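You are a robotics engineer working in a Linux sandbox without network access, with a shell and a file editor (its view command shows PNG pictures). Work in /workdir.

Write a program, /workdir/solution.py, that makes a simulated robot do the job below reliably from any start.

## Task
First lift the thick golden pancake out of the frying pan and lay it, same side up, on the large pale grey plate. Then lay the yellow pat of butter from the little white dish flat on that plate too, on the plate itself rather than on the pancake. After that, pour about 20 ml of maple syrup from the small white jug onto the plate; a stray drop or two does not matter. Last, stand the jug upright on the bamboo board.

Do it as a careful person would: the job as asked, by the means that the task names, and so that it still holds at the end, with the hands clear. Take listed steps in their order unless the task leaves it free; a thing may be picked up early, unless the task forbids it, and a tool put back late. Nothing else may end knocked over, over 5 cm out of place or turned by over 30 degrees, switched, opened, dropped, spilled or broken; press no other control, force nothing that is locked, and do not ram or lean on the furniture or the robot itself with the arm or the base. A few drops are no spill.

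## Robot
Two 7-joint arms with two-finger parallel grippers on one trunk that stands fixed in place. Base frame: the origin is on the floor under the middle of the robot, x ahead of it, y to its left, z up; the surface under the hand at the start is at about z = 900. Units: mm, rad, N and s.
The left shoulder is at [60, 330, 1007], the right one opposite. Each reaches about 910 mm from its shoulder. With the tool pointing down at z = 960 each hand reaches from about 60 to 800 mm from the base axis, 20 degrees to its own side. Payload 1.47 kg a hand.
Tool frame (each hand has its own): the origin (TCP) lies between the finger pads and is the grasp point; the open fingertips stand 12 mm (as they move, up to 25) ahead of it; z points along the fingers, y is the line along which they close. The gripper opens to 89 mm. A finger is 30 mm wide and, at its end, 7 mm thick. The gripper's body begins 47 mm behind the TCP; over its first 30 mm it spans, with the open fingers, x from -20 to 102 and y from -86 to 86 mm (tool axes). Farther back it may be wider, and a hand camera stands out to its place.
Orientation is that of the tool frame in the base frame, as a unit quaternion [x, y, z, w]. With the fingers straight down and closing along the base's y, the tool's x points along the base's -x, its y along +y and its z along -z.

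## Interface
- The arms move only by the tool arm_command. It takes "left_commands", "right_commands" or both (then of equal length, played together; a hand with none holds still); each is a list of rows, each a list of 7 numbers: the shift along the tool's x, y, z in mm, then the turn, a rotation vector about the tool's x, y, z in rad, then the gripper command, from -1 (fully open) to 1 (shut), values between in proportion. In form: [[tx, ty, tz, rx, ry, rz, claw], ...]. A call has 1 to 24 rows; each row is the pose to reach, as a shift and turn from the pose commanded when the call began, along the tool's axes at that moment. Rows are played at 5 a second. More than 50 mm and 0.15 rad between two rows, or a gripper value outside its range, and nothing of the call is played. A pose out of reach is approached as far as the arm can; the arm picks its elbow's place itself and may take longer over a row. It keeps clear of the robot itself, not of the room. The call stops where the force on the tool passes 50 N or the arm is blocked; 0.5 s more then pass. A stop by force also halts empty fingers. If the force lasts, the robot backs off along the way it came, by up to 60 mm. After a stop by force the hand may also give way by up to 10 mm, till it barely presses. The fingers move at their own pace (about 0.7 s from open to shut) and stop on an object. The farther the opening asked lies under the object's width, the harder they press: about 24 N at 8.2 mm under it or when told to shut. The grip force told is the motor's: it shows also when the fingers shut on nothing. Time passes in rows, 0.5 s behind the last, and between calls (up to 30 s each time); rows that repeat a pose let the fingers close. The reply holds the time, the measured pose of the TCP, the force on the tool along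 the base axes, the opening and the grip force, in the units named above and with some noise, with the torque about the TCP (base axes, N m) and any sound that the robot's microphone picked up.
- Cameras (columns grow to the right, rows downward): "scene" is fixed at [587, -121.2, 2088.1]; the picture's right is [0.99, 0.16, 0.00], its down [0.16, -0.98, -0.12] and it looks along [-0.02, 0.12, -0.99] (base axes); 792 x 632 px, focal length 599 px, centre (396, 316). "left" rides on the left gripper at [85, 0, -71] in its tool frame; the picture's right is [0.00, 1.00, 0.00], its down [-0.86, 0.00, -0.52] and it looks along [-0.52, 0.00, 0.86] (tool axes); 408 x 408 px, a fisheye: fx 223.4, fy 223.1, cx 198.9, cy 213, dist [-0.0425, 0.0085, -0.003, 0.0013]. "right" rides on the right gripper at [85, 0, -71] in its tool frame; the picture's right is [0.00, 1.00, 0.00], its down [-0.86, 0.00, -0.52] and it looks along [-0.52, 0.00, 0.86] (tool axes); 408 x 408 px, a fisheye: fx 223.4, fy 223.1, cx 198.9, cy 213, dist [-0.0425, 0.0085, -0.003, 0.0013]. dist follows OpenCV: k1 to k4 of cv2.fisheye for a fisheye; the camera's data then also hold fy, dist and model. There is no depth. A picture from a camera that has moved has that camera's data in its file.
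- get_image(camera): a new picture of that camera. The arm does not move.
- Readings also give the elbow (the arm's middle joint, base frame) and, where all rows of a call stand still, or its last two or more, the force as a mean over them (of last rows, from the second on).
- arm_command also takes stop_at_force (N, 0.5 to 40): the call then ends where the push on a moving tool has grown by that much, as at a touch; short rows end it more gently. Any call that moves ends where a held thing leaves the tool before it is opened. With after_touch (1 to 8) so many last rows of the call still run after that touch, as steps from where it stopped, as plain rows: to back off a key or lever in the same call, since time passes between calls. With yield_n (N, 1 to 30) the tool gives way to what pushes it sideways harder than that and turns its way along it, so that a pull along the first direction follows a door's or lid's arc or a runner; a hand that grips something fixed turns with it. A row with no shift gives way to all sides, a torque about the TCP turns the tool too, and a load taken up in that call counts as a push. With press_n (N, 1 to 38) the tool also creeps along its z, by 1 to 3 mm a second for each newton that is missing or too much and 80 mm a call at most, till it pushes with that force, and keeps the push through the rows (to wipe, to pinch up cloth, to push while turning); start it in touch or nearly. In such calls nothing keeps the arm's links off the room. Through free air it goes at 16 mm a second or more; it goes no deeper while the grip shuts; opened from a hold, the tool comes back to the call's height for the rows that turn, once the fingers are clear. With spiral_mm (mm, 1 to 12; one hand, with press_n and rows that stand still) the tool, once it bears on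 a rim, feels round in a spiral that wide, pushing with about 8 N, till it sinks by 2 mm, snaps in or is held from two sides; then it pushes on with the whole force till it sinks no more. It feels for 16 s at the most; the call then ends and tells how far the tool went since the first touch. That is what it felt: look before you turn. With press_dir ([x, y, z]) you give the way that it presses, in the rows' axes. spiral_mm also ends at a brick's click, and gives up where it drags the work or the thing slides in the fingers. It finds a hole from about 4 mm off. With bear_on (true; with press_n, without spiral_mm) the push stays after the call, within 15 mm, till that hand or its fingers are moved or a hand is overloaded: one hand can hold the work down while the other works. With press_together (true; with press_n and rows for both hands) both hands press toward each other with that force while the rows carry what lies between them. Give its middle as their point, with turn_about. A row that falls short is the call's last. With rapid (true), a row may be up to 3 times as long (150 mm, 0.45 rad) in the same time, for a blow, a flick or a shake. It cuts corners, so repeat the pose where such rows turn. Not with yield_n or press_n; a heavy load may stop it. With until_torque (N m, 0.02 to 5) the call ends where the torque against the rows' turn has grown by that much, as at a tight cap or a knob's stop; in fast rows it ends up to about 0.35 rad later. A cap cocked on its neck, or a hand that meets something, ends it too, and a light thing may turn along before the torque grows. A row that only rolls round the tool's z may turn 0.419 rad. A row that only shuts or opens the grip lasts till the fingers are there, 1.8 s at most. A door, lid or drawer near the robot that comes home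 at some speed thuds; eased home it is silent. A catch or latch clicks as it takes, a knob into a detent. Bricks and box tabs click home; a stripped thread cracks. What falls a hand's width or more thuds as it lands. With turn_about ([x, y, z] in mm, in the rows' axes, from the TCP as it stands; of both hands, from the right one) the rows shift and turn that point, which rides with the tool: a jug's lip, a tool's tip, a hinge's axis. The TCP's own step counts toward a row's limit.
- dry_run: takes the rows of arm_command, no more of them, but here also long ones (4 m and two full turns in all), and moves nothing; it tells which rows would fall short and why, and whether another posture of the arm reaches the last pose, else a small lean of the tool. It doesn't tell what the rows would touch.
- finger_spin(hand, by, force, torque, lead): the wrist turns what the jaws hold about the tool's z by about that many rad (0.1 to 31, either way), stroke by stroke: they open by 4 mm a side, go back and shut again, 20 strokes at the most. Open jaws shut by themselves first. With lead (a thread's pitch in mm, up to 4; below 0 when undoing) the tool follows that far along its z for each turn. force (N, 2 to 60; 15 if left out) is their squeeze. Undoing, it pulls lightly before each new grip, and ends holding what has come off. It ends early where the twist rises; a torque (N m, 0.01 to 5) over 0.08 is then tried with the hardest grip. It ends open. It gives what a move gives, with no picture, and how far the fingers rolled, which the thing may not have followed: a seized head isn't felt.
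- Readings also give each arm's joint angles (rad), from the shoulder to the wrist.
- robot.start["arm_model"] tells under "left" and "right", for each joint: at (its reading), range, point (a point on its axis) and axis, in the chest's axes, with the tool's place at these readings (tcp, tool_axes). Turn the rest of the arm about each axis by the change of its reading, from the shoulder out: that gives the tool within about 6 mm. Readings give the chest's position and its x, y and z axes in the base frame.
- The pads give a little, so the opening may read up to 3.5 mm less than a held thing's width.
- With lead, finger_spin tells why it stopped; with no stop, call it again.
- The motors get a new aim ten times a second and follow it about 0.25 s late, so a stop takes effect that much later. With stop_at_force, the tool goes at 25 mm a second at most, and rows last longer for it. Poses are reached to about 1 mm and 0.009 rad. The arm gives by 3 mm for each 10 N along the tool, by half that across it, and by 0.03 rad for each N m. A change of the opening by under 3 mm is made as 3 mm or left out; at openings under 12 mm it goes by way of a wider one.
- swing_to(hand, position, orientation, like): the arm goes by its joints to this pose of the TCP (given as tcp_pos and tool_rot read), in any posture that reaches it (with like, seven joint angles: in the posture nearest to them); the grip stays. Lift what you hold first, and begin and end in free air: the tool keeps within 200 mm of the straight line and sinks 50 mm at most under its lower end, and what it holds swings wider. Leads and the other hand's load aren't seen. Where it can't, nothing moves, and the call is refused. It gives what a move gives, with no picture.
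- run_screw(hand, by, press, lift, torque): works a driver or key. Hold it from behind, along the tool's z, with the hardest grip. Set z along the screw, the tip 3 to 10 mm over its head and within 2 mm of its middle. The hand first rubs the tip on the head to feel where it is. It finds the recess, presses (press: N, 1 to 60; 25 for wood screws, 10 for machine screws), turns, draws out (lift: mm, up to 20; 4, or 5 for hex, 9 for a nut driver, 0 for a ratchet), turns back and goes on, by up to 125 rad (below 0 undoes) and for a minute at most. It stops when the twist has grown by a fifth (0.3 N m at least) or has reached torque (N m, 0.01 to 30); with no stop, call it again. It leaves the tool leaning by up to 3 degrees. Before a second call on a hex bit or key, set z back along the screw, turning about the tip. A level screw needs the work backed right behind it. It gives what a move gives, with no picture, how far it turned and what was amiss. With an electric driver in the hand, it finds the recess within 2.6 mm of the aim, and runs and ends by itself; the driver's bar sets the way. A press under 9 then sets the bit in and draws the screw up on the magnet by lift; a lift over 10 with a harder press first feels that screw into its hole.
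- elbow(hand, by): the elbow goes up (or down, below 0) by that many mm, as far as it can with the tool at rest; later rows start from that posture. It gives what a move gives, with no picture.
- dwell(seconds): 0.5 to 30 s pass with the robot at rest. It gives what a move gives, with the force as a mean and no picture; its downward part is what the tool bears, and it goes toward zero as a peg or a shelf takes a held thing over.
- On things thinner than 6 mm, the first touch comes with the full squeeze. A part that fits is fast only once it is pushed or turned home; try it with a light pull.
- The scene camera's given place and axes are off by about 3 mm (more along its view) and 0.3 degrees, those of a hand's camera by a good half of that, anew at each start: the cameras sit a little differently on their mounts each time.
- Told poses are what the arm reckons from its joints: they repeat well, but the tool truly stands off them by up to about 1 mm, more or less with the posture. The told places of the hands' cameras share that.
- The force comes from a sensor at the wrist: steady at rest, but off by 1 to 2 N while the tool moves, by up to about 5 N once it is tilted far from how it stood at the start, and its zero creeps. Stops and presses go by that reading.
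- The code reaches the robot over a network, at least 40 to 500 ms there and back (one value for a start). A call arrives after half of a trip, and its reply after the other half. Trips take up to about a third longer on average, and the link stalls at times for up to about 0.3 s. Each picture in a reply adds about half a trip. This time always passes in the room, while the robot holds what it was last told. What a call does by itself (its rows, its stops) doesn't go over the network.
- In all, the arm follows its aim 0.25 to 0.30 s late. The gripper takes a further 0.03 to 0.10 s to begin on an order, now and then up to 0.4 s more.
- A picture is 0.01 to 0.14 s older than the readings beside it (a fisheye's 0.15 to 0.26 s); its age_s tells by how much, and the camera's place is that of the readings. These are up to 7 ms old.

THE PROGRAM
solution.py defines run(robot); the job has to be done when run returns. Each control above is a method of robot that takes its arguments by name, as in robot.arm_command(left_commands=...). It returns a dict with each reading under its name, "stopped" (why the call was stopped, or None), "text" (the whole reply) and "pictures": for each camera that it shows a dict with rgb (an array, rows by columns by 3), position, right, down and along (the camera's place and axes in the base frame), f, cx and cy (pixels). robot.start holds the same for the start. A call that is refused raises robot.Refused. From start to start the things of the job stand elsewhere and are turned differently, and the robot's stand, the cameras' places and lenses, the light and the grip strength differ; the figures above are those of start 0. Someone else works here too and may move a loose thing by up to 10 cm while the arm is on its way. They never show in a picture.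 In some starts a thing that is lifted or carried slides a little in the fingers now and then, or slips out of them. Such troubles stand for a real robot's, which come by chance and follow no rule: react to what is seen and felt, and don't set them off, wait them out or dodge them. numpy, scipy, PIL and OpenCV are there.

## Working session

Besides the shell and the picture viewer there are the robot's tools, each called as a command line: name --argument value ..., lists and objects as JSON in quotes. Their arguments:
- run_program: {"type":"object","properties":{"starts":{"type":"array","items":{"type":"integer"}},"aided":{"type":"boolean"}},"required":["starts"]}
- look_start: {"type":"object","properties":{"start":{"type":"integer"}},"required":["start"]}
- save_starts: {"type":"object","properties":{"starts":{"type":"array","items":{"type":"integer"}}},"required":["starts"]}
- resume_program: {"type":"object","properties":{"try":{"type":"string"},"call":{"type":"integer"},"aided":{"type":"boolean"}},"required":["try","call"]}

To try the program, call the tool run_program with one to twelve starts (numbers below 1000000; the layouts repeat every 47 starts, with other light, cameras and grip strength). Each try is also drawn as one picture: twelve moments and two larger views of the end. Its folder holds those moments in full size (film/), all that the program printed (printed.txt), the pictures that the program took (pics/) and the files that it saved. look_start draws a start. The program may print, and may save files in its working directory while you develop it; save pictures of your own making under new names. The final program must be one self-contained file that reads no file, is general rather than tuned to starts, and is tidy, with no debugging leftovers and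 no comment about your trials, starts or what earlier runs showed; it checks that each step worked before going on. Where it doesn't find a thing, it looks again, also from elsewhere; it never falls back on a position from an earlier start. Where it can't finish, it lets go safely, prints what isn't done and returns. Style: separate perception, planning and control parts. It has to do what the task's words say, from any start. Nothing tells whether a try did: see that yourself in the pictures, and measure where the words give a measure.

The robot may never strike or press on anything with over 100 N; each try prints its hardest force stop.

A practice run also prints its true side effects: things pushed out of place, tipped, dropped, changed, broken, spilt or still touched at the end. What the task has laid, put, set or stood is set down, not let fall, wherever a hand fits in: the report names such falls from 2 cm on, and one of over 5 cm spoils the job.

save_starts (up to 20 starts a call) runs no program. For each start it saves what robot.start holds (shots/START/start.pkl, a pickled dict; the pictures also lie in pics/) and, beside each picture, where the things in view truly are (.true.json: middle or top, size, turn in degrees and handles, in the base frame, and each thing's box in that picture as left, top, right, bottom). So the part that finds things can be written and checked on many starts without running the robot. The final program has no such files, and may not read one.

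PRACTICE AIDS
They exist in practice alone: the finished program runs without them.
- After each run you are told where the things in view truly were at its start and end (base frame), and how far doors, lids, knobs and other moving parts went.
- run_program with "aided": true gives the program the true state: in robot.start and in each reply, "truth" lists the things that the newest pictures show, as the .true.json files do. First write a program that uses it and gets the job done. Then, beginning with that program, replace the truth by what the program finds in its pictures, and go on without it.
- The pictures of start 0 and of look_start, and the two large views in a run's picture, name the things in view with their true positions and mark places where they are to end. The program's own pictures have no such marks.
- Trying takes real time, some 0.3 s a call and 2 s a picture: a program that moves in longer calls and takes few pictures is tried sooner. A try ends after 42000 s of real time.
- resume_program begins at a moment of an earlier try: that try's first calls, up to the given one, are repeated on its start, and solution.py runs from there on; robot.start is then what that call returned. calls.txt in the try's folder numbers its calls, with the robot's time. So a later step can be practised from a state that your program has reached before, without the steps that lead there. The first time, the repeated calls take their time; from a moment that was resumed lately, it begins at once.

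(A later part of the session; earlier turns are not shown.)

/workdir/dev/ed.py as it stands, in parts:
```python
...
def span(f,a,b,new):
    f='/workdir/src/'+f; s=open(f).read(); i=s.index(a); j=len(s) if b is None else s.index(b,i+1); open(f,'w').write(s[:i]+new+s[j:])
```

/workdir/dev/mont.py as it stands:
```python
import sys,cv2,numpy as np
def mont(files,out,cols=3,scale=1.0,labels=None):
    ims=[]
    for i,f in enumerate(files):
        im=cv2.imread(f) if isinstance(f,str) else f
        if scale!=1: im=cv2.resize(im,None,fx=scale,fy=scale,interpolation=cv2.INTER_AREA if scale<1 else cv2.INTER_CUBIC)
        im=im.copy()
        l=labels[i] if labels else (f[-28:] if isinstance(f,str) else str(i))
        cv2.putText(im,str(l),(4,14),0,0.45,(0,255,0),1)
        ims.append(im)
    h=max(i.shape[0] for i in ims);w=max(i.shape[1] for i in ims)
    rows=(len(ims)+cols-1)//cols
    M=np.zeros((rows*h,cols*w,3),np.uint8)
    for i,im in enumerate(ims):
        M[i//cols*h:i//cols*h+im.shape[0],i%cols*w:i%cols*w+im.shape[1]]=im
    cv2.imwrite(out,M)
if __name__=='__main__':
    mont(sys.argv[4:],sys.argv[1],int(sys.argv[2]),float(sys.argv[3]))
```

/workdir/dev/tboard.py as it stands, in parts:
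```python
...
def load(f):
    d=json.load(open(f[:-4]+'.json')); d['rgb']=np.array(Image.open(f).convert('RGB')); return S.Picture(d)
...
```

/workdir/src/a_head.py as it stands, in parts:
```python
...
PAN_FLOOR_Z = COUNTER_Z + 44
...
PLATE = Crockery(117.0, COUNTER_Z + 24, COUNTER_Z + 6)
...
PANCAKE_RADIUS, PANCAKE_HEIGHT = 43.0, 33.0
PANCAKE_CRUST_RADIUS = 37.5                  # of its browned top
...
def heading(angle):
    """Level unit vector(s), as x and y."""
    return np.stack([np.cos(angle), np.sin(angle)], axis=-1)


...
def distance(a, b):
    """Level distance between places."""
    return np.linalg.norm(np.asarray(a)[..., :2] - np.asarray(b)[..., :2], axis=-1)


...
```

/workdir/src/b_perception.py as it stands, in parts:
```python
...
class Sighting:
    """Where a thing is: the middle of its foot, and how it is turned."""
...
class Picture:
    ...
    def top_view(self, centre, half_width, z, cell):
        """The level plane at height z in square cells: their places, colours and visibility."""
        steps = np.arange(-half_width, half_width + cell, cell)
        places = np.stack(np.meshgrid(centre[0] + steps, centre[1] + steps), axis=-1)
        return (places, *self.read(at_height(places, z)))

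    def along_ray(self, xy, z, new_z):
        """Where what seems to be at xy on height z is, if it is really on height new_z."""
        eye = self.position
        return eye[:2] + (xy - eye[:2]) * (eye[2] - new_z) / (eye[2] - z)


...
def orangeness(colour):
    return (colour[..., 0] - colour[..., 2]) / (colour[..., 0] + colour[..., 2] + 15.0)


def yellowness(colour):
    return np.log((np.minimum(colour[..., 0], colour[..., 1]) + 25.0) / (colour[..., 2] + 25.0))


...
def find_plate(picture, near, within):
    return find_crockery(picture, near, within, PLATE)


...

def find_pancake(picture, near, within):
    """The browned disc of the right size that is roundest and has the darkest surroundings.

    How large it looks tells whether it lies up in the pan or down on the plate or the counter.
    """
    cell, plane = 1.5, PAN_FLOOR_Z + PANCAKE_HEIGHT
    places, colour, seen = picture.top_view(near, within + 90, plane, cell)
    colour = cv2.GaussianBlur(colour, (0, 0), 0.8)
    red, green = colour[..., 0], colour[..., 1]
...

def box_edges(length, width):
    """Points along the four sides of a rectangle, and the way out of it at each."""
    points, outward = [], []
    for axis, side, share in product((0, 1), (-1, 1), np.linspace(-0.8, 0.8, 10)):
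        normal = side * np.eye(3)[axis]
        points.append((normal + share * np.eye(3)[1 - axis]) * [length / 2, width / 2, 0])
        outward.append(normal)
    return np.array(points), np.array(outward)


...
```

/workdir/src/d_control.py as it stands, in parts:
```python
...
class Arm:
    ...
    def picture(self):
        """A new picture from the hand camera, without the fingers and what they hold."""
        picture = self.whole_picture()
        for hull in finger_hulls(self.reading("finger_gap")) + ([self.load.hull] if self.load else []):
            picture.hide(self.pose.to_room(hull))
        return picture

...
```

```bash
cd /workdir; cat src/e_job.py; cat build.sh; cat dev/ed.py
```

```text
# ======================================================================================
# The job
# ======================================================================================

ATTEMPTS = 5
NEARBY = 130.0   # how far from its last known place a thing is looked for
FLOW_SECONDS = 3.0


class Job:
    """The left hand serves the pancake and the butter, the right hand works the jug."""

    def __init__(self, robot):
        self.robot = robot
        self.left, self.right = Arm(robot, "left"), Arm(robot, "right")
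        self.plate = self.pancake = self.butter = self.jug = self.board_spot = None
        self.overview = None
        self.butter_grips = 0   # each new grip is a little firmer
        self.meter = SyrupMeter()

    # ---- looking ---------------------------------------------------------------------

    def scene_picture(self):
        return Picture(self.robot.get_image(camera="scene")["pictures"]["scene"])

    def rough_places(self, arm, find, last=None):
        """Where a thing may be: where it was, then by the scene camera, then by the hand's."""
        workplace = arm.shoulder[:2] * [1, 0.6] + [400, 0], 520
        if last:
            yield last
        if self.overview and (thing := find(self.overview, *workplace)):
            yield thing
        self.left.rest()
        self.right.rest()
        self.overview = self.scene_picture()
        if thing := find(self.overview, *workplace):
            yield thing
        for pose in search_poses(arm.shoulder):
            arm.travel(pose)
            picture = arm.picture()
            if thing := find(picture, picture.position[:2], 250):
                yield thing

    def watch(self, arm, find, thing, approach):
        """Follow a thing with the hand camera until two looks running agree on its place."""
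        for look in range(8):
            approach(thing)
            seen = find(arm.picture(), thing.xy, NEARBY)
            if seen is None or (look and distance(seen.xy, thing.xy) < 3):
                return seen
            thing = seen
        return None

    def locate(self, name, arm, find, view_of, last):
        """Find a thing with an empty hand, which ends up over it."""
        for rough in self.rough_places(arm, find, last):
            thing = self.watch(arm, find, rough, lambda seen: arm.travel(view_of(seen, arm.shoulder)))
            if thing:
                return thing
        raise Setback(f"the {name} is not to be seen")

    def bring(self, name, arm, find, place, approach):
        """Take a load up to a place, wherever that is by now, and give the place."""
        seen = self.watch(arm, find, place, approach)
        if seen is None and (seen := find(self.scene_picture(), place.xy, 2 * NEARBY)):
            approach(seen)
        if seen is None:
            raise Setback(f"the {name} is not to be seen")
        return seen

    def on_plate(self, thing):
        return thing is not None and distance(thing.xy, self.plate.xy) < PLATE_FLOOR_RADIUS

    def note_plate(self, plate):
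        """Take the plate's new place; what lies on it has gone along."""
        self.pancake, self.butter = (
            replace(thing, xy=thing.xy + plate.xy - self.plate.xy) if self.on_plate(thing) else thing
            for thing in (self.pancake, self.butter))
        self.plate = plate

    def inspect_plate(self):
        """Look at the plate from above with the empty left hand."""
        self.note_plate(self.locate("plate", self.left, find_plate, plate_view, self.plate))

    def bring_to_plate(self, arm, hover):
        """Take a load to the pose that hover() gives, wherever the plate is by now."""
        def approach(plate):
            self.note_plate(plate)
            arm.move(hover(), pace=STEADY)

        self.note_plate(self.bring("plate", arm, find_plate, self.plate, approach))

    # ---- the pancake -----------------------------------------------------------------

    def serve_pancake(self):
        arm = self.left
        if not arm.load:
            self.inspect_plate()
            self.pancake = self.locate("pancake", arm, find_pancake, pancake_view, self.pancake)
            if self.on_plate(self.pancake):
                return
            self.pick_pancake()
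        self.lay_pancake()
        self.inspect_plate()
        self.pancake = find_pancake(arm.picture(), self.plate.xy, NEARBY)
        if not self.on_plate(self.pancake):
            raise Setback("the pancake does not lie on the plate")

    def pick_pancake(self):
        arm, pancake = self.left, self.pancake
        grip = pancake_grip(pancake, arm.shoulder)
        if grip is None:
            raise Setback("the pancake is out of reach")
        arm.move(grip.backed(50), pace=STEADY)
        touched = arm.move(grip.backed(6), grip.raised(-12), pace=CREEP, touch=3.0)
        higher = arm.pose.position[2] - grip.position[2]
        if not touched or higher > 25:
            raise Setback("the fingers did not find the floor beside the pancake")
        arm.move(grip.raised(higher + 1.5))
        for gap in PANCAKE_GRIP_GAPS:
            if arm.reading("grasp_force") < PANCAKE_GRIP_FORCE:
                arm.sweep_gap(gap)
        if arm.reading("grasp_force") < 1.0:
            raise Setback("the fingers missed the pancake")
        arm.take_up(replace(pancake, z=pancake.z + higher), PANCAKE_RADIUS, PANCAKE_HEIGHT)
        arm.move(*pancake_route(arm.load, pancake_laid(arm.load, self.plate).raised(HOVER)))

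    def lay_pancake(self):
        arm = self.left
        self.bring_to_plate(arm, lambda: pancake_laid(arm.load, self.plate).raised(HOVER))
        self.set_down(arm, pancake_laid(arm.load, self.plate))

    # ---- the butter ------------------------------------------------------------------

    def serve_butter(self):
        arm = self.left
        if not arm.load:
            self.butter = self.locate("butter", arm, self.find_butter_or_dish, butter_view, self.butter)
            if self.on_plate(self.butter):
                return
            self.pick_butter()
        self.lay_butter()
        self.inspect_plate()
        picture = arm.picture()
        self.butter = find_butter(picture, self.plate.xy, PLATE.radius, self.plate.z)
        self.pancake = find_pancake(picture, self.plate.xy, PLATE.radius) or self.pancake
        if not self.on_plate(self.butter):
            raise Setback("the butter does not lie on the plate")

    def find_butter_or_dish(self, picture, near, within):
        """The butter in its dish, on the plate or on the counter; from afar, the dish will do."""
        dish = find_dish(picture, near, within)
        if dish and within > NEARBY:
            return dish
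        for ground, ware in ((dish, DISH), (self.plate, PLATE)):
            if ground and (butter := find_butter(picture, ground.xy, ware.radius, ground.z)):
                return butter
        return find_butter(picture, near, within, COUNTER_Z)

    def pick_butter(self):
        arm = self.left
        grip, width = butter_grip(self.butter, arm.shoulder)
        arm.set_gap(BUTTER_OPEN_GAP)
        arm.move(grip.raised(20), pace=GENTLE)
        if arm.move(grip, pace=CREEP, touch=3.0) and arm.pose.position[2] > grip.position[2] + 3:
            raise Setback("the fingers met something on their way to the butter")
        self.butter_grips += 1
        arm.set_gap(width - BUTTER_SQUEEZE * self.butter_grips)
        arm.take_up(self.butter, BUTTER_SIZE[0] * 0.7, BUTTER_SIZE[2])
        arm.move(grip.raised(HOVER), pace=GENTLE)

    def lay_butter(self):
        arm = self.left

        def laid():
            return butter_laid(arm.load, self.plate, self.pancake, arm.shoulder)

        self.bring_to_plate(arm, lambda: laid().raised(HOVER))
        if not find_butter(arm.whole_picture(), arm.pose.position, 20, self.plate.z + HOVER):
            arm.load = None
            raise Setback("the butter is not in the fingers")
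        self.lower(arm, laid())
        self.release_butter()

    def release_butter(self):
        """Let go, and peel the pat off if it has gone along with one of the fingers."""
        arm, grip, gap = self.left, self.left.pose, self.left.gap
        arm.let_go(BUTTER_OPEN_GAP)
        butter = find_butter(arm.whole_picture(), grip.position, 25, self.plate.z)
        dragged = grip.to_tool(butter.foot)[1] if butter else 0.0
        if abs(dragged) > 4:
            for poses, gaps in butter_peel(grip, gap, np.sign(dragged)):
                arm.glide(poses, gaps)
        arm.move(arm.pose.raised(10), grip.raised(HOVER), pace=GENTLE)
        arm.set_gap(OPEN_GAP)

    # ---- the jug ---------------------------------------------------------------------

    def find_board_spot(self, picture, near, within):
        board = find_room_on_board(picture, near, within)
        return board and jug_spot(*board, self.board_spot, self.right.shoulder)

    def pick_jug(self):
        arm = self.right
        self.left.rest()
        self.board_spot = next(self.rough_places(arm, self.find_board_spot, self.board_spot), None)
        if self.board_spot is None:
            raise Setback("no room for the jug is to be seen on the board")
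        self.jug = self.locate("jug", arm, find_jug, jug_view, self.jug)
        grip = jug_grip(self.jug, arm.pose)
        arm.set_gap(2 * JUG_BELLY + 16)
        arm.move(grip.raised(75), pace=STEADY)
        if arm.move(grip, pace=GENTLE, touch=3.0) and arm.pose.position[2] > grip.position[2] + 3:
            raise Setback("the hand met something on its way down to the jug")
        arm.set_gap(0.0)
        if abs(arm.reading("finger_gap") - 2 * JUG_BELLY) > 4:
            raise Setback("the fingers missed the jug's belly")
        pose = arm.pose
        centred = pose.to_room(pose.to_tool(self.jug.foot) * [1, 0, 1])
        arm.take_up(replace(self.jug, xy=centred[:2]), JUG_BELLY, JUG_LIP[1])
        arm.move(pose.raised(JUG_CARRY_Z - self.jug.z), pace=GENTLE)

    def pour_syrup(self):
        arm, meter = self.right, self.meter
        if not arm.load:
            self.pick_jug()
        self.bring_to_plate(arm, lambda: jug_facing(arm.load, self.plate.xy, arm.shoulder))
        spot = syrup_spot(self.plate, self.pancake, self.butter)

        def tilted(tilt):
            return pour_pose(arm.load, spot, arm.shoulder, tilt)

        arm.move(tilted(SAFE_TILT).raised(30), tilted(SAFE_TILT), pace=STEADY)
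        tilt, step = SAFE_TILT, FIRST_TILT - SAFE_TILT
        try:
            while not meter.enough:
                if arm.load_has_slid:
                    raise Setback("the jug has slid in the fingers")
                if tilt + step > LAST_TILT:
                    raise DeadEnd("no more syrup comes")
                tilt += step
                arm.move(tilted(tilt), pace=CREEP)
                arm.wait(FLOW_SECONDS)
                meter.update(step, self.measure_puddle(spot))
                step = meter.next_step
        finally:
            arm.move(*map(tilted, np.linspace(tilt, SAFE_TILT, 12)[1:]), pace=STEADY)
            arm.wait(FLOW_SECONDS)   # the last drop falls on the plate
            arm.move(tilted(SAFE_TILT).raised(30), pace=STEADY)
        print(f"Poured about {meter.poured:.0f} ml of syrup.")

    def measure_puddle(self, spot):
        picture = self.right.picture()
        plate = find_plate(picture, self.plate.xy, NEARBY)
        if plate and distance(plate.xy, self.plate.xy) > 20:
            raise Setback("the plate has moved under the jug")
        picture.hide(cylinder(self.pancake.foot, PANCAKE_RADIUS + 7, PANCAKE_HEIGHT + 3))
        picture.hide(cylinder(self.butter.foot, BUTTER_SIZE[0], BUTTER_SIZE[2] + 3))
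        puddle = puddle_volume(picture, spot)
        if puddle is None:
            raise Setback("the place of the puddle is not in view")
        return puddle

    def stand_jug(self):
        if not self.right.load:
            if self.jug_is_on_board():
                return
            self.pick_jug()
        self.set_jug_on_board()
        if not self.jug_is_on_board():
            raise DeadEnd("the jug is not to be seen standing on the board")

    def jug_is_on_board(self):
        """Look for the upright jug at its spot, with the empty hand and then from the scene camera."""
        arm, spot = self.right, self.board_spot
        with suppress(Setback):
            arm.travel(jug_view(replace(spot, yaw=outward(spot.xy, arm.shoulder)), arm.shoulder))
        if find_jug(arm.picture(), spot.xy, 30, BOARD_Z):
            return True
        arm.rest()
        return find_jug(self.scene_picture(), spot.xy, 30, BOARD_Z) is not None

    def set_jug_on_board(self):
        arm = self.right

        def approach(spot):
            self.board_spot = spot
            arm.move(jug_facing(arm.load, spot.xy, arm.shoulder), pace=STEADY)

        spot = self.bring("board", arm, self.find_board_spot, self.board_spot, approach)
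        standing = arm.load.standing_at(spot.xy, spot.z, outward(spot.xy, arm.shoulder))
        arm.move(standing.raised(JUG_CARRY_Z - spot.z), pace=STEADY)
        self.set_down(arm, standing.raised(-6), slack=np.inf if arm.load_has_slid else 25.0)

    # ---- letting go, and trying again ------------------------------------------------

    def lower(self, arm, pose, slack=20.0):
        """Lower the load until it rests, which may be higher than planned by the slack."""
        if arm.move(pose, pace=GENTLE, touch=4.0) and arm.pose.position[2] > pose.position[2] + slack:
            raise Setback("something is in the way of setting the load down")

    def set_down(self, arm, pose, slack=20.0):
        """Lower the load, let go of it and lift the fingers clear."""
        height = arm.load.height
        self.lower(arm, pose, slack)
        arm.let_go(OPEN_GAP)
        arm.move(arm.pose.raised(height + 20), pace=GENTLE)

    def put_back(self, arm):
        """Set what the hand holds down where it was taken from."""
        grip = arm.load.grip
        if distance(arm.pose.position, grip.position) > 10:
            arm.move(arm.pose.no_lower_than(grip.position[2] + 85), grip.backed(85), pace=STEADY)
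        self.set_down(arm, grip, slack=np.inf)

    def recover(self, arm):
        """Keep a load that is well held; otherwise empty the hand and lift it clear."""
        if arm.load and not arm.feels_something():
            arm.load = None
        if arm.load and arm.load_has_slid:
            self.put_back(arm)
        if not arm.load:
            arm.set_gap(min(arm.reading("finger_gap") + 20, OPEN_GAP))
            arm.rise(TRAVEL_Z)
            arm.set_gap(OPEN_GAP)

    def attempt(self, name, step, arm):
        for _ in range(ATTEMPTS):
            try:
                step()
                return True
            except (Setback, self.robot.Refused) as setback:
                print(f"Could not {name} at this attempt: {setback}")
                with suppress(Setback, self.robot.Refused):
                    self.recover(arm)
                if isinstance(setback, DeadEnd):
                    break
        return False

    def run(self):
        steps = [("lay the pancake on the plate", self.serve_pancake, self.left),
                 ("lay the butter on the plate", self.serve_butter, self.left),
                 ("pour the syrup", self.pour_syrup, self.right),
                 ("stand the jug on the board", self.stand_jug, self.right)]
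        while steps and self.attempt(*steps[0]):
            steps.pop(0)
        for arm in (self.left, self.right):
            with suppress(Setback, self.robot.Refused):
                if arm.load:
                    self.put_back(arm)
                arm.rest()
        print("Not done: " + "; ".join(step[0] for step in steps) if steps else "All done.")


def run(robot):
    Job(robot).run()
cd /workdir/src; cat a_head.py b_perception.py c_planning.py d_control.py e_job.py > ../solution.py
[ "$1" = final ] || cat z_debug.py $1 >> ../solution.py
cd ..; python -c "import solution"
def sub(f,a,b):
    f='/workdir/src/'+f; s=open(f).read(); assert s.count(a)==1,(f,a,s.count(a)); open(f,'w').write(s.replace(a,b))
def span(f,a,b,new):
    f='/workdir/src/'+f; s=open(f).read(); i=s.index(a); j=len(s) if b is None else s.index(b,i+1); open(f,'w').write(s[:i]+new+s[j:])
```

```bash
cd /workdir; ls dev; cat dev/tcal.py; cat dev/tboard.py | head -30; cat dev/tbut.py | head -60; ls runs | tail -40; ls runs/047_start9076 runs/047_start9076/pics | head -80
```

```text
b_perception_q.py
cam.py
ed.py
ends.py
hull.py
inhand.py
jughull.py
lib0.py
margins.py
meter.sh
mont.py
pm.py
pud.py
pz.py
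rl.py
t1.py
t2.py
t3.py
t4.py
t5.py
t6.py
tb.py
tb2.py
tb3.py
tboard.py
tbut.py
tcal.py
thand.py
truth.py
tscene.py
vbut.py
vjug.py
from tbut import *
R=[];seen=set()
for s,f,c in cases()[::-1]:
    if s in seen: continue
    seen.add(s); P=load(f); b=S.find_butter(P,c,20,908.)
    if b is None or S.distance(b.xy,c)>8: continue
    e=P.axes@S.at_height(c-b.xy,0.)
    g=[x for x in sorted(glob.glob(os.path.dirname(f)+'/*_left.png')) if abs(json.load(open(x[:-4]+'.json'))['position'][2]-1146)<4][0]
    Q=load(g); A=np.array([[0,1,0],[-.856,0,-.517],[-.517,0,.856]]); T=Q.axes.T@A; o=Q.position-T@S.CAMERA_IN_TOOL
    off=S.find_camera_offset(Q,lambda p:o+p@T.T,88.8); R.append([s,*e[:2],*off[:2],S.find_camera_offset.q])
R=np.array(R); D=R[:,1:3]-R[:,3:5]
print(len(R),'err mean/std',R[:,1:3].mean(0),R[:,1:3].std(0),'resid mean/std',D.mean(0),D.std(0),'max',np.abs(D-D.mean(0)).max(0),'q',np.sort(R[:,5])[:4])
print(np.round(R[np.argsort(-np.hypot(*R[:,1:3].T))[:5]],1))
import sys,json,glob,numpy as np,cv2
sys.path.insert(0,'/workdir'); import solution as S
from PIL import Image
def load(f):
    d=json.load(open(f[:-4]+'.json')); d['rgb']=np.array(Image.open(f).convert('RGB')); return S.Picture(d)
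if __name__=='__main__':
    rows=[]
    for n in ('004_scene','134_right','136_right'):
        P=load(f'/workdir/runs/046_start42/pics/{n}.png')
        pl,c,seen=P.top_view(np.array([712,-160.]),220,S.BOARD_Z,1.2)
        o=S.orangeness(cv2.GaussianBlur(c,(0,0),2))
        m=np.zeros_like(c); m[o>0.08]=(0,0,160); m[o>0.12]=(0,160,0); m[o>0.17]=255; m[~seen]=60
        rows.append(np.vstack([c,m]).astype(np.uint8))
        b=S.find_room_on_board(P,np.array([712,-160.]),250); print(n,S.jug_spot(*b,None))
    Image.fromarray(np.hstack(rows)).save('/tmp/m.png')
import sys,glob,json,pickle,os,numpy as np
sys.path.insert(0,'/workdir/dev'); from tboard import *
from mont import mont
B={35:(712,-210),37:(662,-160),38:(662,-160),39:(662,-160),40:(662,-110),41:(662,-110),42:(712,-160),43:(662,-160),44:(712,-210),45:(662,-210),46:(662,-160)}
for f in glob.glob('/workdir/shots/*/pics/*scene.true.json'):
    t=json.load(open(f)); t=t.get('things',t) if isinstance(t,dict) else t
    for x in t:
        if x['name']=='bamboo board': B[int(f.split('/')[3])%47]=(x.get('centre') or x.get('top'))[:2]
def cases():
    out={}
    for d in sorted(glob.glob('/workdir/runs/0*')):
        s=int(d.split('start')[1]); c=np.array(B[s%47])+[-292,510]; got=[]
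        for f in sorted(glob.glob(d+'/pics/*_left.png')):
            p=json.load(open(f[:-4]+'.json'))
            if S.distance(p['position'],c)<45 and 1085<p['position'][2]<1120 and p['along'][2]<-.95: got.append(f)
            elif got: break
        if got and int(d.split('/')[-1][:3]) not in (*range(23,30),*range(31,39),*range(40,44),48): out[s]=[(f,c) for f in got[:2]]
    return [(s,f,c) for s in out for f,c in out[s]]
if __name__=='__main__':
    R=[]
    for s,f,c in cases():
        P=load(f); d=S.find_dish(P,c,130)
        if d is None: print(s,'no dish'); continue
        if S.distance(d.xy,c)>8: c=d.xy
        b=S.find_butter(P,d.xy,49.5,908.)
        pl,col,_=P.top_view(c,30,919,0.3); im=np.ascontiguousarray(col[...,::-1].astype(np.uint8))
        if b:
            for q in S.placed(S.box_edges(26,22)[0],np.array([[*b.xy,b.yaw]]))[0]: cv2.circle(im,tuple(((q[:2]-pl[0,0])/0.3).astype(int).tolist()),1,(0,0,255))
        R.append((S.distance(b.xy,c) if b else 99,s,im))
    R.sort(key=lambda r:-r[0]); print(len(R),np.round(np.percentile([r[0] for r in R],[50,80,90,95,100]),1))
    mont([r[2] for r in R[:6]],'/tmp/m.png',6,1,[f'{r[1]} {r[0]:.1f}' for r in R[:6]])
042_start3
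043_start3
044_start0
044_start2
044_start25
044_start27
044_start32
044_start7
045_start105
045_start48
045_start52
045_start56
045_start60
045_start64
045_start68
045_start72
045_start74
045_start79
046_start35
046_start37
046_start38
046_start39
046_start40
046_start41
046_start42
046_start43
046_start44
046_start45
046_start46
047_start1004
047_start10085
047_start2013
047_start3022
047_start42
047_start5040
047_start6049
047_start7058
047_start8067
047_start9076
048_start8067
runs/047_start9076:
calls.txt
film
film.png
pics
printed.txt
solution.py

runs/047_start9076/pics:
000_left.json
000_left.png
000_right.json
000_right.png
000_scene.json
000_scene.png
004_scene.json
004_scene.png
006_left.json
006_left.png
008_left.json
008_left.png
011_left.json
011_left.png
013_left.json
013_left.png
023_left.json
023_left.png
025_left.json
025_left.png
031_left.json
031_left.png
034_left.json
034_left.png
035_left.json
035_left.png
039_left.json
039_left.png
042_left.json
042_left.png
044_left.json
044_left.png
048_scene.json
048_scene.png
050_left.json
050_left.png
053_left.json
053_left.png
055_left.json
055_left.png
058_left.json
058_left.png
062_left.json
062_left.png
065_left.json
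065_left.png
068_scene.json
068_scene.png
070_left.json
070_left.png
073_left.json
073_left.png
075_left.json
075_left.png
078_left.json
078_left.png
082_left.json
082_left.png
085_left.json
085_left.png
088_scene.json
088_scene.png
090_left.json
090_left.png
093_left.json
093_left.png
095_left.json
095_left.png
098_left.json
098_left.png
102_left.json
```

View /workdir/runs/047_start9076/pics/035_left.png

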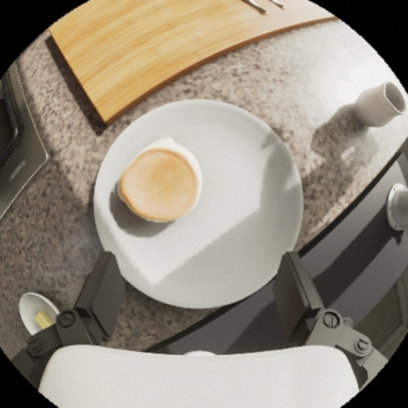

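```bash
cd /workdir; bash build.sh final; cat > /tmp/p1.py <<'E'
import sys; sys.path.insert(0,'/workdir/dev')
from tboard import *
from scipy import ndimage
rows=[]
for n in ('035_left','011_left','048_scene','004_scene'):
    P=load(f'/workdir/runs/047_start9076/pics/{n}.png')
    c0=P.position[:2] if 'left' in n else load('/workdir/runs/047_start9076/pics/035_left.png').position[:2]
    pl,c,seen=P.top_view(c0,150,S.PAN_FLOOR_Z+33,1.)
    o=S.orangeness(cv2.GaussianBlur(c,(0,0),1.2))
    m=np.zeros_like(c); m[o>0.07]=(0,0,160); m[o>0.11]=(0,160,0); m[o>0.17]=255; m[~seen]=60
    r,g=c[...,0],c[...,1]
    k=(r-g-3)/(r+1e-3); m2=np.zeros_like(c); m2[k>0.03]=(0,0,160); m2[k>0.05]=(0,160,0); m2[k>0.08]=255
    rows.append(np.vstack([c,m,m2]).astype(np.uint8))
    print(n,S.find_pancake(P,c0,130))
Image.fromarray(np.hstack(rows)).save('/tmp/m.png')
E
python /tmp/p1.py; cat runs/047_start9076/printed.txt | head -20; cat dev/thand.py | head -50; cat dev/tscene.py | head -50
```

```text
035_left None
011_left Sighting(xy=array([744.42156253, 407.7372818 ]), z=944.0, yaw=0.0)
048_scene None
004_scene None
Could not lay the pancake on the plate at this attempt: the pancake does not lie on the plate
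Could not lay the pancake on the plate at this attempt: the pancake is not to be seen
Could not lay the pancake on the plate at this attempt: the pancake is not to be seen
Could not lay the pancake on the plate at this attempt: the pancake is not to be seen
Could not lay the pancake on the plate at this attempt: the pancake is not to be seen
Not done: lay the pancake on the plate; lay the butter on the plate; pour the syrup; stand the jug on the board
from tscene import *
import glob,sys,pickle,os
def things(o):
    t=o.get('truth') or [];T={}
    if isinstance(t,dict): t=t.get('things',t)
    for x in t:T.setdefault(x['name'],{}).update(x)
    return T
if __name__=='__main__':
  what=sys.argv[1]
  for f in [f for p in sys.argv[2:] for f in sorted(glob.glob('/workdir/runs/'+p))]:
    d=pickle.load(open(f,'rb'));T=things(d)
    if 'scene' in f:continue
    n={'cake':'golden pancake','butter':'butter pat','jug':'syrup jug','plate':'serving plate','dish':'butter dish'}[what]
    if n not in T:continue
    t=T[n];c=np.array(t['centre']);P=Picture(d);off=distance(P.position,c);h=P.position[2]-c[2]
    if off>(130 if what=='plate' else 70):continue
    e=lambda f,c:None if f is None else np.round(f.xy-np.array(c[:2]),1)
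    if what=='cake':
        if d['read']['left_finger_gap']<85:continue
        r=find_pancake(P,c,100);out=(e(r,c),r and r.z,t['top_z']-33)
    if what=='butter':
        k=np.array(t['corners']);dd=sorted([k[0]-k[3],k[0]-k[1]],key=np.linalg.norm)[1]
        if d['read']['left_finger_gap']<30:continue
        find_butter.q=None;r=find_butter(P,c,70,t['top_z']-11);out=(e(r,c),r and round(np.degrees(wrap(r.yaw-bearing(dd),np.pi))),find_butter.q)
    if what=='jug':
        if d['read']['right_finger_gap']<85 or h<150:continue
        c,y=jugtrue(t);r=find_jug(P,c,100);out=(e(r,c),r and round(np.degrees(wrap(r.yaw-y))),find_jug.q)
    if what=='plate': out=(e(find_plate(P,c,110),c),)
    if what=='dish': out=(e(find_dish(P,c,110),c),)
    print(f[14:-4],int(off),int(h),*out)
import time
exec(open('../src/a_head.py').read()+open('../src/b_perception.py').read())
from truth import *
def jugtrue(t):
    y=np.radians(t['yaw'])+np.pi;return np.array(t['centre'][:2])+13*heading(y),y
if __name__=='__main__':
  for s in range(35):
    T=truth(s);P=Picture(start(s)['pictures']['scene']);t0=time.time()
    e=lambda f,c:None if f is None else np.round(f.xy-np.array(c[:2])).astype(int)
    pl=find_plate(P,[450,0],550);di=find_dish(P,[450,0],550);ca=find_pancake(P,[500,200],550);j=find_jug(P,[400,-200],400)
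    c,y=jugtrue(T['syrup jug']);b=find_room_on_board(P,[550,0],600)
    print(s,'pl',e(pl,T['serving plate']['centre']),'di',e(di,T['butter pat']['centre']),'ca',e(ca,T['golden pancake']['centre']),ca and round(ca.yaw,1),'jug',e(j,c),j and round(np.degrees(wrap(j.yaw-y))),find_jug.q[:2],'bo',b and (len(b[0])*9//1000,int(b[1].max())),round(time.time()-t0,1))
```

View /tmp/m.png

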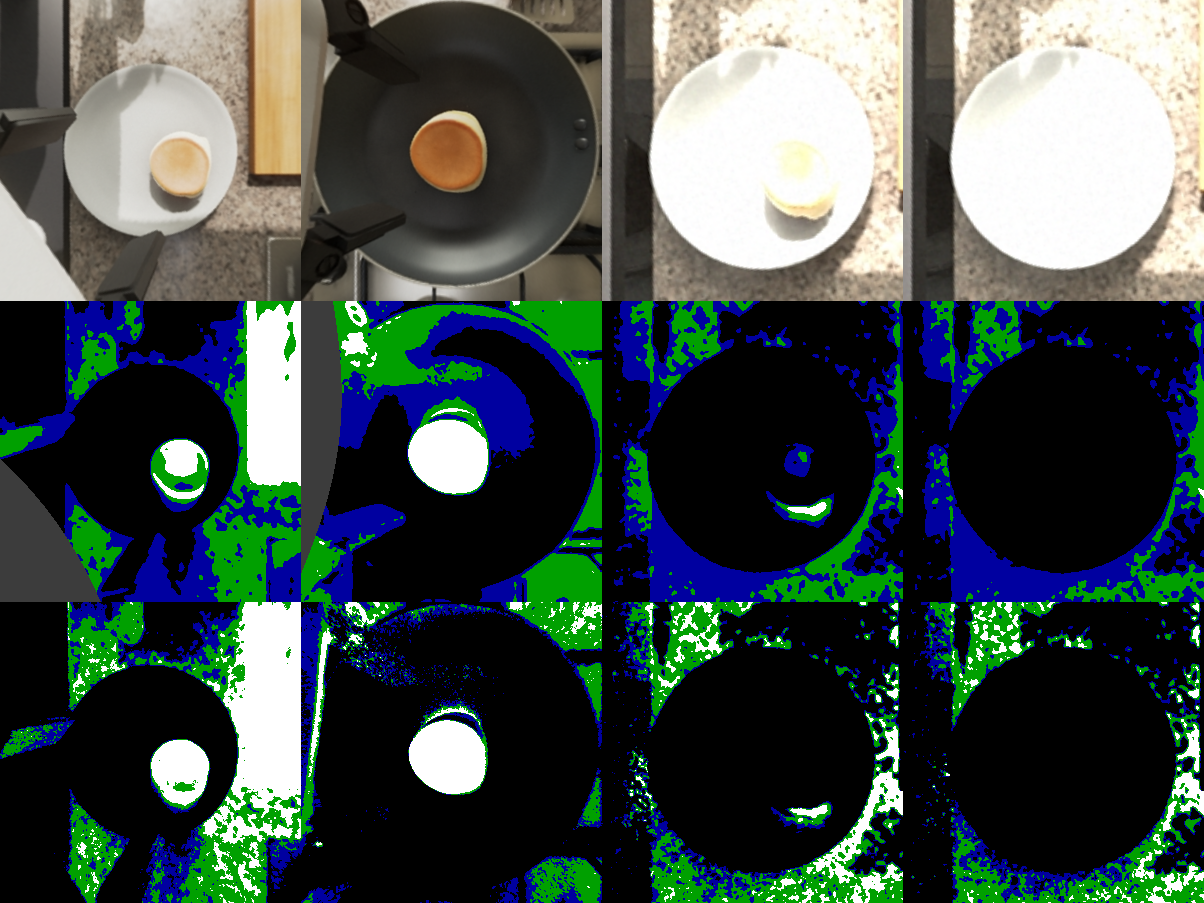

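```bash
cd /workdir; cat src/x_dump.py src/x_weigh.py src/z_debug.py dev/meter.sh; cat > dev/tcake.py <<'E'
import sys,os; sys.path.insert(0,'/workdir/dev')
from tboard import *
def plate_views():
    out={}
    for d in sorted(glob.glob('/workdir/runs/0*')):
        s=int(d.split('start')[1])
        fs=[f for f in sorted(glob.glob(d+'/pics/*_left.png')) if abs(json.load(open(f[:-4]+'.json'))['position'][2]-1146)<4]
        if len(fs)>=5: out[s]=fs
    return out
if __name__=='__main__':
    R=[]
    for s,fs in plate_views().items():
        P=load(fs[4]); pl=S.find_plate(P,P.position[:2],100)
        if pl is None: print(s,'no plate'); continue
        places,c,seen=P.top_view(pl.xy,110,939,1.5); c=cv2.GaussianBlur(c,(0,0),0.8)
        k=pl.xy+42*S.heading(0.4); d=S.distance(places,k); o=S.orangeness(c); rg=(c[...,0]-c[...,1]-3)/c[...,0]
        a=d<26; b=(d>60)&(S.distance(places,pl.xy)<90)
        R.append([s,np.median(c[a][:,0]),np.percentile(o[a],10),np.percentile(rg[a],10),np.percentile(c[b][:,0],90),np.percentile(o[b],97),np.percentile(rg[b],97)])
    R=np.array(R); np.set_printoptions(suppress=True,precision=3,linewidth=150)
    print(len(R)); print(R[np.argsort(R[:,2])[:12]]); print(R[np.argsort(-R[:,5])[:8]]); print(R[np.argsort(-R[:,6])[:5]])
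E
python dev/tcake.py
```

```text
def _dump(self):
    arm = self.right
    if not arm.load: self.pick_jug()
    spot = np.array([430., -230.])
    def t(a): return pour_pose(arm.load, spot, arm.shoulder, np.radians(a))
    arm.move(t(15).raised(50), pace=STEADY)
    arm.move(*[t(a) for a in range(20, 100, 4)], pace=STEADY); self.robot.dwell(seconds=3.0)
    with suppress(Setback): arm.move(*[t(a) for a in range(100, 133, 4)], pace=STEADY)
    self.robot.dwell(seconds=10.0); arm.picture()
    arm.move(*[t(a) for a in range(128, 0, -4)], pace=STEADY)
    raise SystemExit
Job.stand_jug = _dump
_run2 = run
def run(robot):
    with suppress(SystemExit): _run2(robot)
def _dump(self):
    arm = self.right
    if not arm.load: self.pick_jug()
    spot = np.array([430., -230.])
    def t(a): return pour_pose(arm.load, spot, arm.shoulder, np.radians(a))
    def weigh():
        arm.move(t(0).raised(50), pace=STEADY); self.robot.dwell(seconds=1.0)
        for k in range(2):
            o = self.robot.dwell(seconds=6.0); print(o['clock'], o['right_mean force'] if 'right_mean force' in o else o['text'])
    weigh()
    arm.move(*[t(a) for a in range(20, 100, 4)], pace=STEADY); self.robot.dwell(seconds=3.0)
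    with suppress(Setback): arm.move(*[t(a) for a in range(100, 133, 4)], pace=STEADY)
    self.robot.dwell(seconds=10.0); arm.picture()
    arm.move(*[t(a) for a in range(128, 0, -4)], pace=STEADY)
    weigh()
    raise SystemExit
Job.stand_jug = _dump
_run2 = run
def run(robot):
    with suppress(SystemExit): _run2(robot)
def _only(self):
    self.plate = Sighting(np.array([400., 100.]), 906.)
    self.attempt('dump', self.stand_jug, self.right)
Job.run = _only


# ---- development log (not part of the final program)
import pickle as _pickle, time as _time, sys as _sys
_plain_run = run
class _Spy:
    def __init__(s, robot):
        s._r = robot; s.start = robot.start; s.Refused = robot.Refused; s.n = 0; s.last = robot.start
        s.log = open('log.txt', 'w', buffering=1); s.calls = 0
    def __getattr__(s, name):
        def call(**kw):
            f = _sys._getframe(1); st = []
            while f:
                if f.f_code.co_name not in ('play', 'move', 'run', 'attempt', '<lambda>', '<module>', 'picture', 'whole_picture', 'watch', 'locate', 'w') and f.f_globals is globals(): st.append(f.f_code.co_name)
                f = f.f_back
            o = getattr(s._r, name)(**kw); s.calls += 1
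            if name == 'get_image':
                c = kw['camera']; p = dict(o['pictures'][c]); p['truth'] = o.get('truth')
                p['read'] = {k: v for k, v in s.last.items() if k not in ('pictures', 'text', 'truth')}
                _pickle.dump(p, open(f'p{s.n:03d}_{c}_{st[0]}.pkl', 'wb'))
                t = o.get('truth') or []
                t = t.get('things', t) if isinstance(t, dict) else t
                T = ' '.join(f"{x['name'].split()[-1]}={','.join(str(int(v)) for v in x['centre'])}" + (f"/{x['tilt']}" if 'jug' in x['name'] else '') for x in t if x['name'] in ('golden pancake', 'butter pat', 'syrup jug', 'serving plate'))
                print(f"{s.calls} PIC {s.n} {c} {T}", file=s.log); s.n += 1
            elif name == 'dry_run':
                print(s.calls, 'dry', o['text'][:70].replace('\n', ' '), file=s.log)
            else:
                s.last = o; h = kw.get('hand') or ('left' if 'left_commands' in kw else 'right')
                extra = [l for l in o['text'].split('\n') if l and not l.startswith(('left', 'right', 'chest', 'clock', 'stopped'))]
                print(s.calls, o['clock'], '<'.join(st[:2]), h[0], *np.round(o[h + '_tcp_pos']).astype(int), 'Fz', o[h + '_force'][2], 'gap', o[h + '_finger_gap'], o[h + '_grasp_force'], (o['stopped'] or '')[28:75], *[e[:80] for e in extra], file=s.log)
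            return o
        return call
def run(robot):
    spy = _Spy(robot); G = globals()
    def logged(name):
        g = G[name]
        def w(*a, **k):
            t = _time.process_time(); r = g(*a, **k)
            print('   ', name, (f'{r.xy[0]:.1f} {r.xy[1]:.1f} {r.z:.0f} yaw {np.degrees(r.yaw):.0f}' if isinstance(r, Sighting) else r), getattr(w, 'q', ''), f'{_time.process_time() - t:.2f}s', file=spy.log)
            return r
        G[name] = w
    for n in ('find_plate', 'find_dish', 'find_pancake', 'find_butter', 'find_jug', 'puddle_volume', 'jug_spot'): logged(n)
    u = SyrupMeter.update
    def update(m, tilt, area):
        u(m, tilt, area); print(f'    METER {np.degrees(tilt):.1f} {area:.1f} {m.poured:.1f}', file=spy.log)
    SyrupMeter.update = update
    _plain_run(spy)
for d in "$@"; do echo "== $d"; grep -E "PIC|puddle_volume|METER" $d/log.txt | awk '/PIC/{j=$NF; sub(/.*\//,"",j)} /puddle_volume/{v=$2; q=$3 $4 $5; if(pend) print pend; pend=(v>0)?sprintf("  true %s puddle %.1f %s",j,v,q):""} /METER/{if(pend) print pend, "cmd",$2,"meter",$4; pend=""} END{if(pend)print pend}'; done
65
[[9076.     219.85     0.133    0.088  217.906    0.043    0.   ]
 [   1.     234.051    0.171    0.078  233.415   -0.007   -0.045]
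 [  12.     234.289    0.199    0.105  229.802    0.017   -0.018]
 [  41.     222.74     0.203    0.114  231.184   -0.009   -0.022]
 [  38.     201.946    0.219    0.098  201.545   -0.019   -0.06 ]
 [  45.     182.719    0.235    0.135  173.271    0.006   -0.017]
 [   8.     203.45     0.245    0.137  203.651   -0.003   -0.018]
 [   2.     216.263    0.264    0.16   213.353    0.006   -0.004]
 [   7.     232.059    0.281    0.16   224.753    0.052    0.017]
 [  19.     214.498    0.283    0.159  209.306    0.023   -0.002]
 [  60.     213.276    0.283    0.166  219.281    0.011   -0.006]
 [  43.     222.411    0.29     0.172  219.565   -0.007   -0.013]]
[[ 56.    164.577   0.452   0.328 168.924   0.158   0.037]
 [ 16.    228.435   0.407   0.298 219.509   0.11    0.121]
 [ 20.    204.611   0.365   0.232 199.05    0.082   0.063]
 [ 22.    185.675   0.456   0.352 182.115   0.08    0.067]
 [ 35.    188.804   0.456   0.322 187.749   0.069   0.039]
 [  5.    214.481   0.464   0.312 215.048   0.065   0.014]
 [ 72.    210.122   0.348   0.192 204.797   0.059   0.009]
 [ 21.    191.083   0.435   0.279 191.222   0.058   0.013]]
[[  16.     228.435    0.407    0.298  219.509    0.11     0.121]
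 [  22.     185.675    0.456    0.352  182.115    0.08     0.067]
 [  20.     204.611    0.365    0.232  199.05     0.082    0.063]
 [  35.     188.804    0.456    0.322  187.749    0.069    0.039]
 [1004.     207.121    0.413    0.297  202.447    0.04     0.038]]
```

```bash
cd /workdir; cat > /tmp/e1.py <<'E'
import sys; sys.path.insert(0,'/workdir/dev')
from ed import *
span('b_perception.py','def find_pancake(','def box_edges','''def browned_discs(places, colour, seen, least_tint):
    """The round, browned patches of about the crust's size: each one's cells, middle and radius."""
    red, green = colour[..., 0], colour[..., 1]
    browned = seen & (orangeness(colour) > least_tint) & (red - green > 0.47 * least_tint * red + 3)
    browned = ndimage.binary_fill_holes(ndimage.binary_closing(browned, iterations=2))
    labels, count = ndimage.label(ndimage.binary_opening(browned, iterations=4))
    for label in range(1, count + 1):
        crust = labels == label
        middle = places[crust].mean(axis=0)
        radius = np.sqrt(crust.sum() / np.pi) * distance(places[0, 0], places[0, 1])
        stretch = distance(places[crust], middle).max() / radius
        if 0.65 < radius / PANCAKE_CRUST_RADIUS < 1.3 and stretch < 1.35:
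            yield crust, middle, radius, stretch


def find_pancake(picture, near, within):
    """The browned disc that is roundest and has the darkest surroundings.

    How large it looks tells whether it lies up in the pan or down on the plate or the counter.
    """
    plane = PAN_FLOOR_Z + PANCAKE_HEIGHT
    places, colour, seen = picture.top_view(near, within + 90, plane, 1.5)
    colour = cv2.GaussianBlur(colour, (0, 0), 0.8)
    red, green = colour[..., 0], colour[..., 1]
    discs = []
    for least_tint in (0.17, 0.1, 0.06):   # sunlight bleaches the crust
        for crust, middle, radius, stretch in browned_discs(places, colour, seen, least_tint):
            around = seen & (np.abs(distance(places, middle) - 1.9 * radius) < 0.3 * radius)
            if distance(middle, near) < within and around.any():
                ground = np.percentile(green[around], 75)
                doubt = stretch ** 2 * (ground + 15) / (np.median(red[crust]) + 15)
                discs.append((doubt, ground, crust, middle, radius))
        if discs:
            break
    else:
        return None
    _, ground, crust, middle, radius = min(discs, key=lambda disc: disc[0])
    sides = seen & ((yellowness(colour) > 0.14) | (green > 1.4 * ground + 20))
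    body = crust | (sides & (distance(places, middle) < 1.5 * radius))
    body = ndimage.binary_opening(ndimage.binary_fill_holes(body), iterations=6)
    drop = (picture.position[2] - plane) * (PANCAKE_CRUST_RADIUS / radius - 1)
    floor = PAN_FLOOR_Z if drop < 24 or picture.fisheye is None else PLATE.floor_z
    xy = picture.along_ray(places[body].mean(axis=0), plane, floor + 0.6 * PANCAKE_HEIGHT)
    return Sighting(xy, floor)


''')
E
python /tmp/e1.py; bash build.sh final; python /tmp/p1.py; cat dev/truth.py; cat /tmp/t9.py; ls shots | wc -l; ls shots | tr '\n' ' '
```

```text
035_left Sighting(xy=array([410.86775769, 133.30978948]), z=906.0, yaw=0.0)
011_left Sighting(xy=array([744.42156253, 407.7372818 ]), z=944.0, yaw=0.0)
048_scene None
004_scene None
import json,pickle
def truth(s):
    T={}
    for c in ['scene','left','right']:
        for t in json.load(open(f'/workdir/shots/{s}/pics/000_{c}.true.json'))['things']:
            T.setdefault(t['name'],{}).update(t)
    return T
def start(s): return pickle.load(open(f'/workdir/shots/{s}/start.pkl','rb'))
import sys,glob,json,numpy as np,re
sys.path.insert(0,'/workdir/dev'); from tboard import *
B={35:(712,-210),37:(662,-160),38:(662,-160),39:(662,-160),40:(662,-110),41:(662,-110),42:(712,-160),43:(662,-160),44:(712,-210),45:(662,-210),46:(662,-160)}
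for f in glob.glob('/workdir/shots/*/pics/*scene.true.json'):
    t=json.load(open(f)); t=t.get('things',t) if isinstance(t,dict) else t
    for x in t:
        if x['name']=='bamboo board': B[int(f.split('/')[3])%47]=(x.get('centre') or x.get('top'))[:2]
fs={}
for d in sorted(glob.glob('/workdir/runs/0*')):
    g=sorted(glob.glob(d+'/pics/00[1-9]_scene.png'))
    if g: fs[int(d.split('start')[1])]=g[0]
n=len(fs)
for f in glob.glob('/workdir/shots/*/pics/*scene.png'): fs.setdefault(int(f.split('/')[3]),f)
sh=np.array([60,-330,1007.]); R=[]
for s,f in sorted(fs.items()):
    c=np.array(B[s%47]); b=S.find_room_on_board(load(f),sh[:2]*[1,.6]+[400,0],520)
    sp=b and S.jug_spot(*b,None,sh)
    if not sp: print(s,f[9:14],'none'); continue
    out=(np.abs(b[0]-c)>[155,235]).any(1); d=sp.xy-c
    R.append([*d,S.distance(sp.xy,sh),len(b[0])*9/1000,b[1][out].max() if out.any() else 0])
    if abs(d[0])>65 or not 20<d[1]<100 or R[-1][4]>40: print(s,f[9:14],np.round(R[-1]))
print(n,len(R)); print(np.round(np.percentile(R,[0,10,50,90,100],axis=0)))
35
0 1 10 11 12 13 14 15 16 17 18 19 2 20 21 22 23 24 25 26 27 28 29 3 30 31 32 33 34 4 5 6 7 8 9 
```

save_starts --starts '[20000,20001,20002,20003,20004,20005,20006,20007,20008,20009,20010,20012,20013,20014,20015,20016,20017,20018,20019,20020]'

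```text
shots/20000: start.pkl, pics/000_scene.true.json, pics/000_right.true.json, pics/000_left.true.json
shots/20001: start.pkl, pics/000_scene.true.json, pics/000_right.true.json, pics/000_left.true.json
shots/20002: start.pkl, pics/000_scene.true.json, pics/000_right.true.json, pics/000_left.true.json
shots/20003: start.pkl, pics/000_scene.true.json, pics/000_right.true.json, pics/000_left.true.json
shots/20004: start.pkl, pics/000_scene.true.json, pics/000_right.true.json, pics/000_left.true.json
shots/20005: start.pkl, pics/000_scene.true.json, pics/000_right.true.json, pics/000_left.true.json
shots/20006: start.pkl, pics/000_scene.true.json, pics/000_right.true.json, pics/000_left.true.json
shots/20007: start.pkl, pics/000_scene.true.json, pics/000_right.true.json, pics/000_left.true.json
shots/20008: start.pkl, pics/000_scene.true.json, pics/000_right.true.json, pics/000_left.true.json
shots/20009: start.pkl, pics/000_scene.true.json, pics/000_right.true.json, pics/000_left.true.json
shots/20010: start.pkl, pics/000_scene.true.json, pics/000_right.true.json, pics/000_left.true.json
shots/20012: start.pkl, pics/000_scene.true.json, pics/000_right.true.json, pics/000_left.true.json
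shots/20013: start.pkl, pics/000_scene.true.json, pics/000_right.true.json, pics/000_left.true.json
shots/20014: start.pkl, pics/000_scene.true.json, pics/000_right.true.json, pics/000_left.true.json
shots/20015: start.pkl, pics/000_scene.true.json, pics/000_right.true.json, pics/000_left.true.json
shots/20016: start.pkl, pics/000_scene.true.json, pics/000_right.true.json, pics/000_left.true.json
shots/20017: start.pkl, pics/000_scene.true.json, pics/000_right.true.json, pics/000_left.true.json
shots/20018: start.pkl, pics/000_scene.true.json, pics/000_right.true.json, pics/000_left.true.json
shots/20019: start.pkl, pics/000_scene.true.json, pics/000_right.true.json, pics/000_left.true.json
shots/20020: start.pkl, pics/000_scene.true.json, pics/000_right.true.json, pics/000_left.true.json
```

save_starts --starts '[20021,20022,20023,20024,20025,20026,20027,20028,20029,20030,20031,20032,20033,20034,20035,20036,20037,20038,20039,20040]'

```text
shots/20021: start.pkl, pics/000_scene.true.json, pics/000_right.true.json, pics/000_left.true.json
shots/20022: start.pkl, pics/000_scene.true.json, pics/000_right.true.json, pics/000_left.true.json
shots/20023: start.pkl, pics/000_scene.true.json, pics/000_right.true.json, pics/000_left.true.json
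shots/20024: start.pkl, pics/000_scene.true.json, pics/000_right.true.json, pics/000_left.true.json
shots/20025: start.pkl, pics/000_scene.true.json, pics/000_right.true.json, pics/000_left.true.json
shots/20026: start.pkl, pics/000_scene.true.json, pics/000_right.true.json, pics/000_left.true.json
shots/20027: start.pkl, pics/000_scene.true.json, pics/000_right.true.json, pics/000_left.true.json
shots/20028: start.pkl, pics/000_scene.true.json, pics/000_right.true.json, pics/000_left.true.json
shots/20029: start.pkl, pics/000_scene.true.json, pics/000_right.true.json, pics/000_left.true.json
shots/20030: start.pkl, pics/000_scene.true.json, pics/000_right.true.json, pics/000_left.true.json
shots/20031: start.pkl, pics/000_scene.true.json, pics/000_right.true.json, pics/000_left.true.json
shots/20032: start.pkl, pics/000_scene.true.json, pics/000_right.true.json, pics/000_left.true.json
shots/20033: start.pkl, pics/000_scene.true.json, pics/000_right.true.json, pics/000_left.true.json
shots/20034: start.pkl, pics/000_scene.true.json, pics/000_right.true.json, pics/000_left.true.json
shots/20035: start.pkl, pics/000_scene.true.json, pics/000_right.true.json, pics/000_left.true.json
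shots/20036: start.pkl, pics/000_scene.true.json, pics/000_right.true.json, pics/000_left.true.json
shots/20037: start.pkl, pics/000_scene.true.json, pics/000_right.true.json, pics/000_left.true.json
shots/20038: start.pkl, pics/000_scene.true.json, pics/000_right.true.json, pics/000_left.true.json
shots/20039: start.pkl, pics/000_scene.true.json, pics/000_right.true.json, pics/000_left.true.json
shots/20040: start.pkl, pics/000_scene.true.json, pics/000_right.true.json, pics/000_left.true.json
```

save_starts --starts '[20041,20042,20043,20044,20045,20046,20047,20048,20049,20050,20051,20052,20053,20054,20055,20056,20057,20059,20060,20061]'

```text
shots/20041: start.pkl, pics/000_scene.true.json, pics/000_right.true.json, pics/000_left.true.json
shots/20042: start.pkl, pics/000_scene.true.json, pics/000_right.true.json, pics/000_left.true.json
shots/20043: start.pkl, pics/000_scene.true.json, pics/000_right.true.json, pics/000_left.true.json
shots/20044: start.pkl, pics/000_scene.true.json, pics/000_right.true.json, pics/000_left.true.json
shots/20045: start.pkl, pics/000_scene.true.json, pics/000_right.true.json, pics/000_left.true.json
shots/20046: start.pkl, pics/000_scene.true.json, pics/000_right.true.json, pics/000_left.true.json
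shots/20047: start.pkl, pics/000_scene.true.json, pics/000_right.true.json, pics/000_left.true.json
shots/20048: start.pkl, pics/000_scene.true.json, pics/000_right.true.json, pics/000_left.true.json
shots/20049: start.pkl, pics/000_scene.true.json, pics/000_right.true.json, pics/000_left.true.json
shots/20050: start.pkl, pics/000_scene.true.json, pics/000_right.true.json, pics/000_left.true.json
shots/20051: start.pkl, pics/000_scene.true.json, pics/000_right.true.json, pics/000_left.true.json
shots/20052: start.pkl, pics/000_scene.true.json, pics/000_right.true.json, pics/000_left.true.json
shots/20053: start.pkl, pics/000_scene.true.json, pics/000_right.true.json, pics/000_left.true.json
shots/20054: start.pkl, pics/000_scene.true.json, pics/000_right.true.json, pics/000_left.true.json
shots/20055: start.pkl, pics/000_scene.true.json, pics/000_right.true.json, pics/000_left.true.json
shots/20056: start.pkl, pics/000_scene.true.json, pics/000_right.true.json, pics/000_left.true.json
shots/20057: start.pkl, pics/000_scene.true.json, pics/000_right.true.json, pics/000_left.true.json
shots/20059: start.pkl, pics/000_scene.true.json, pics/000_right.true.json, pics/000_left.true.json
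shots/20060: start.pkl, pics/000_scene.true.json, pics/000_right.true.json, pics/000_left.true.json
shots/20061: start.pkl, pics/000_scene.true.json, pics/000_right.true.json, pics/000_left.true.json
```

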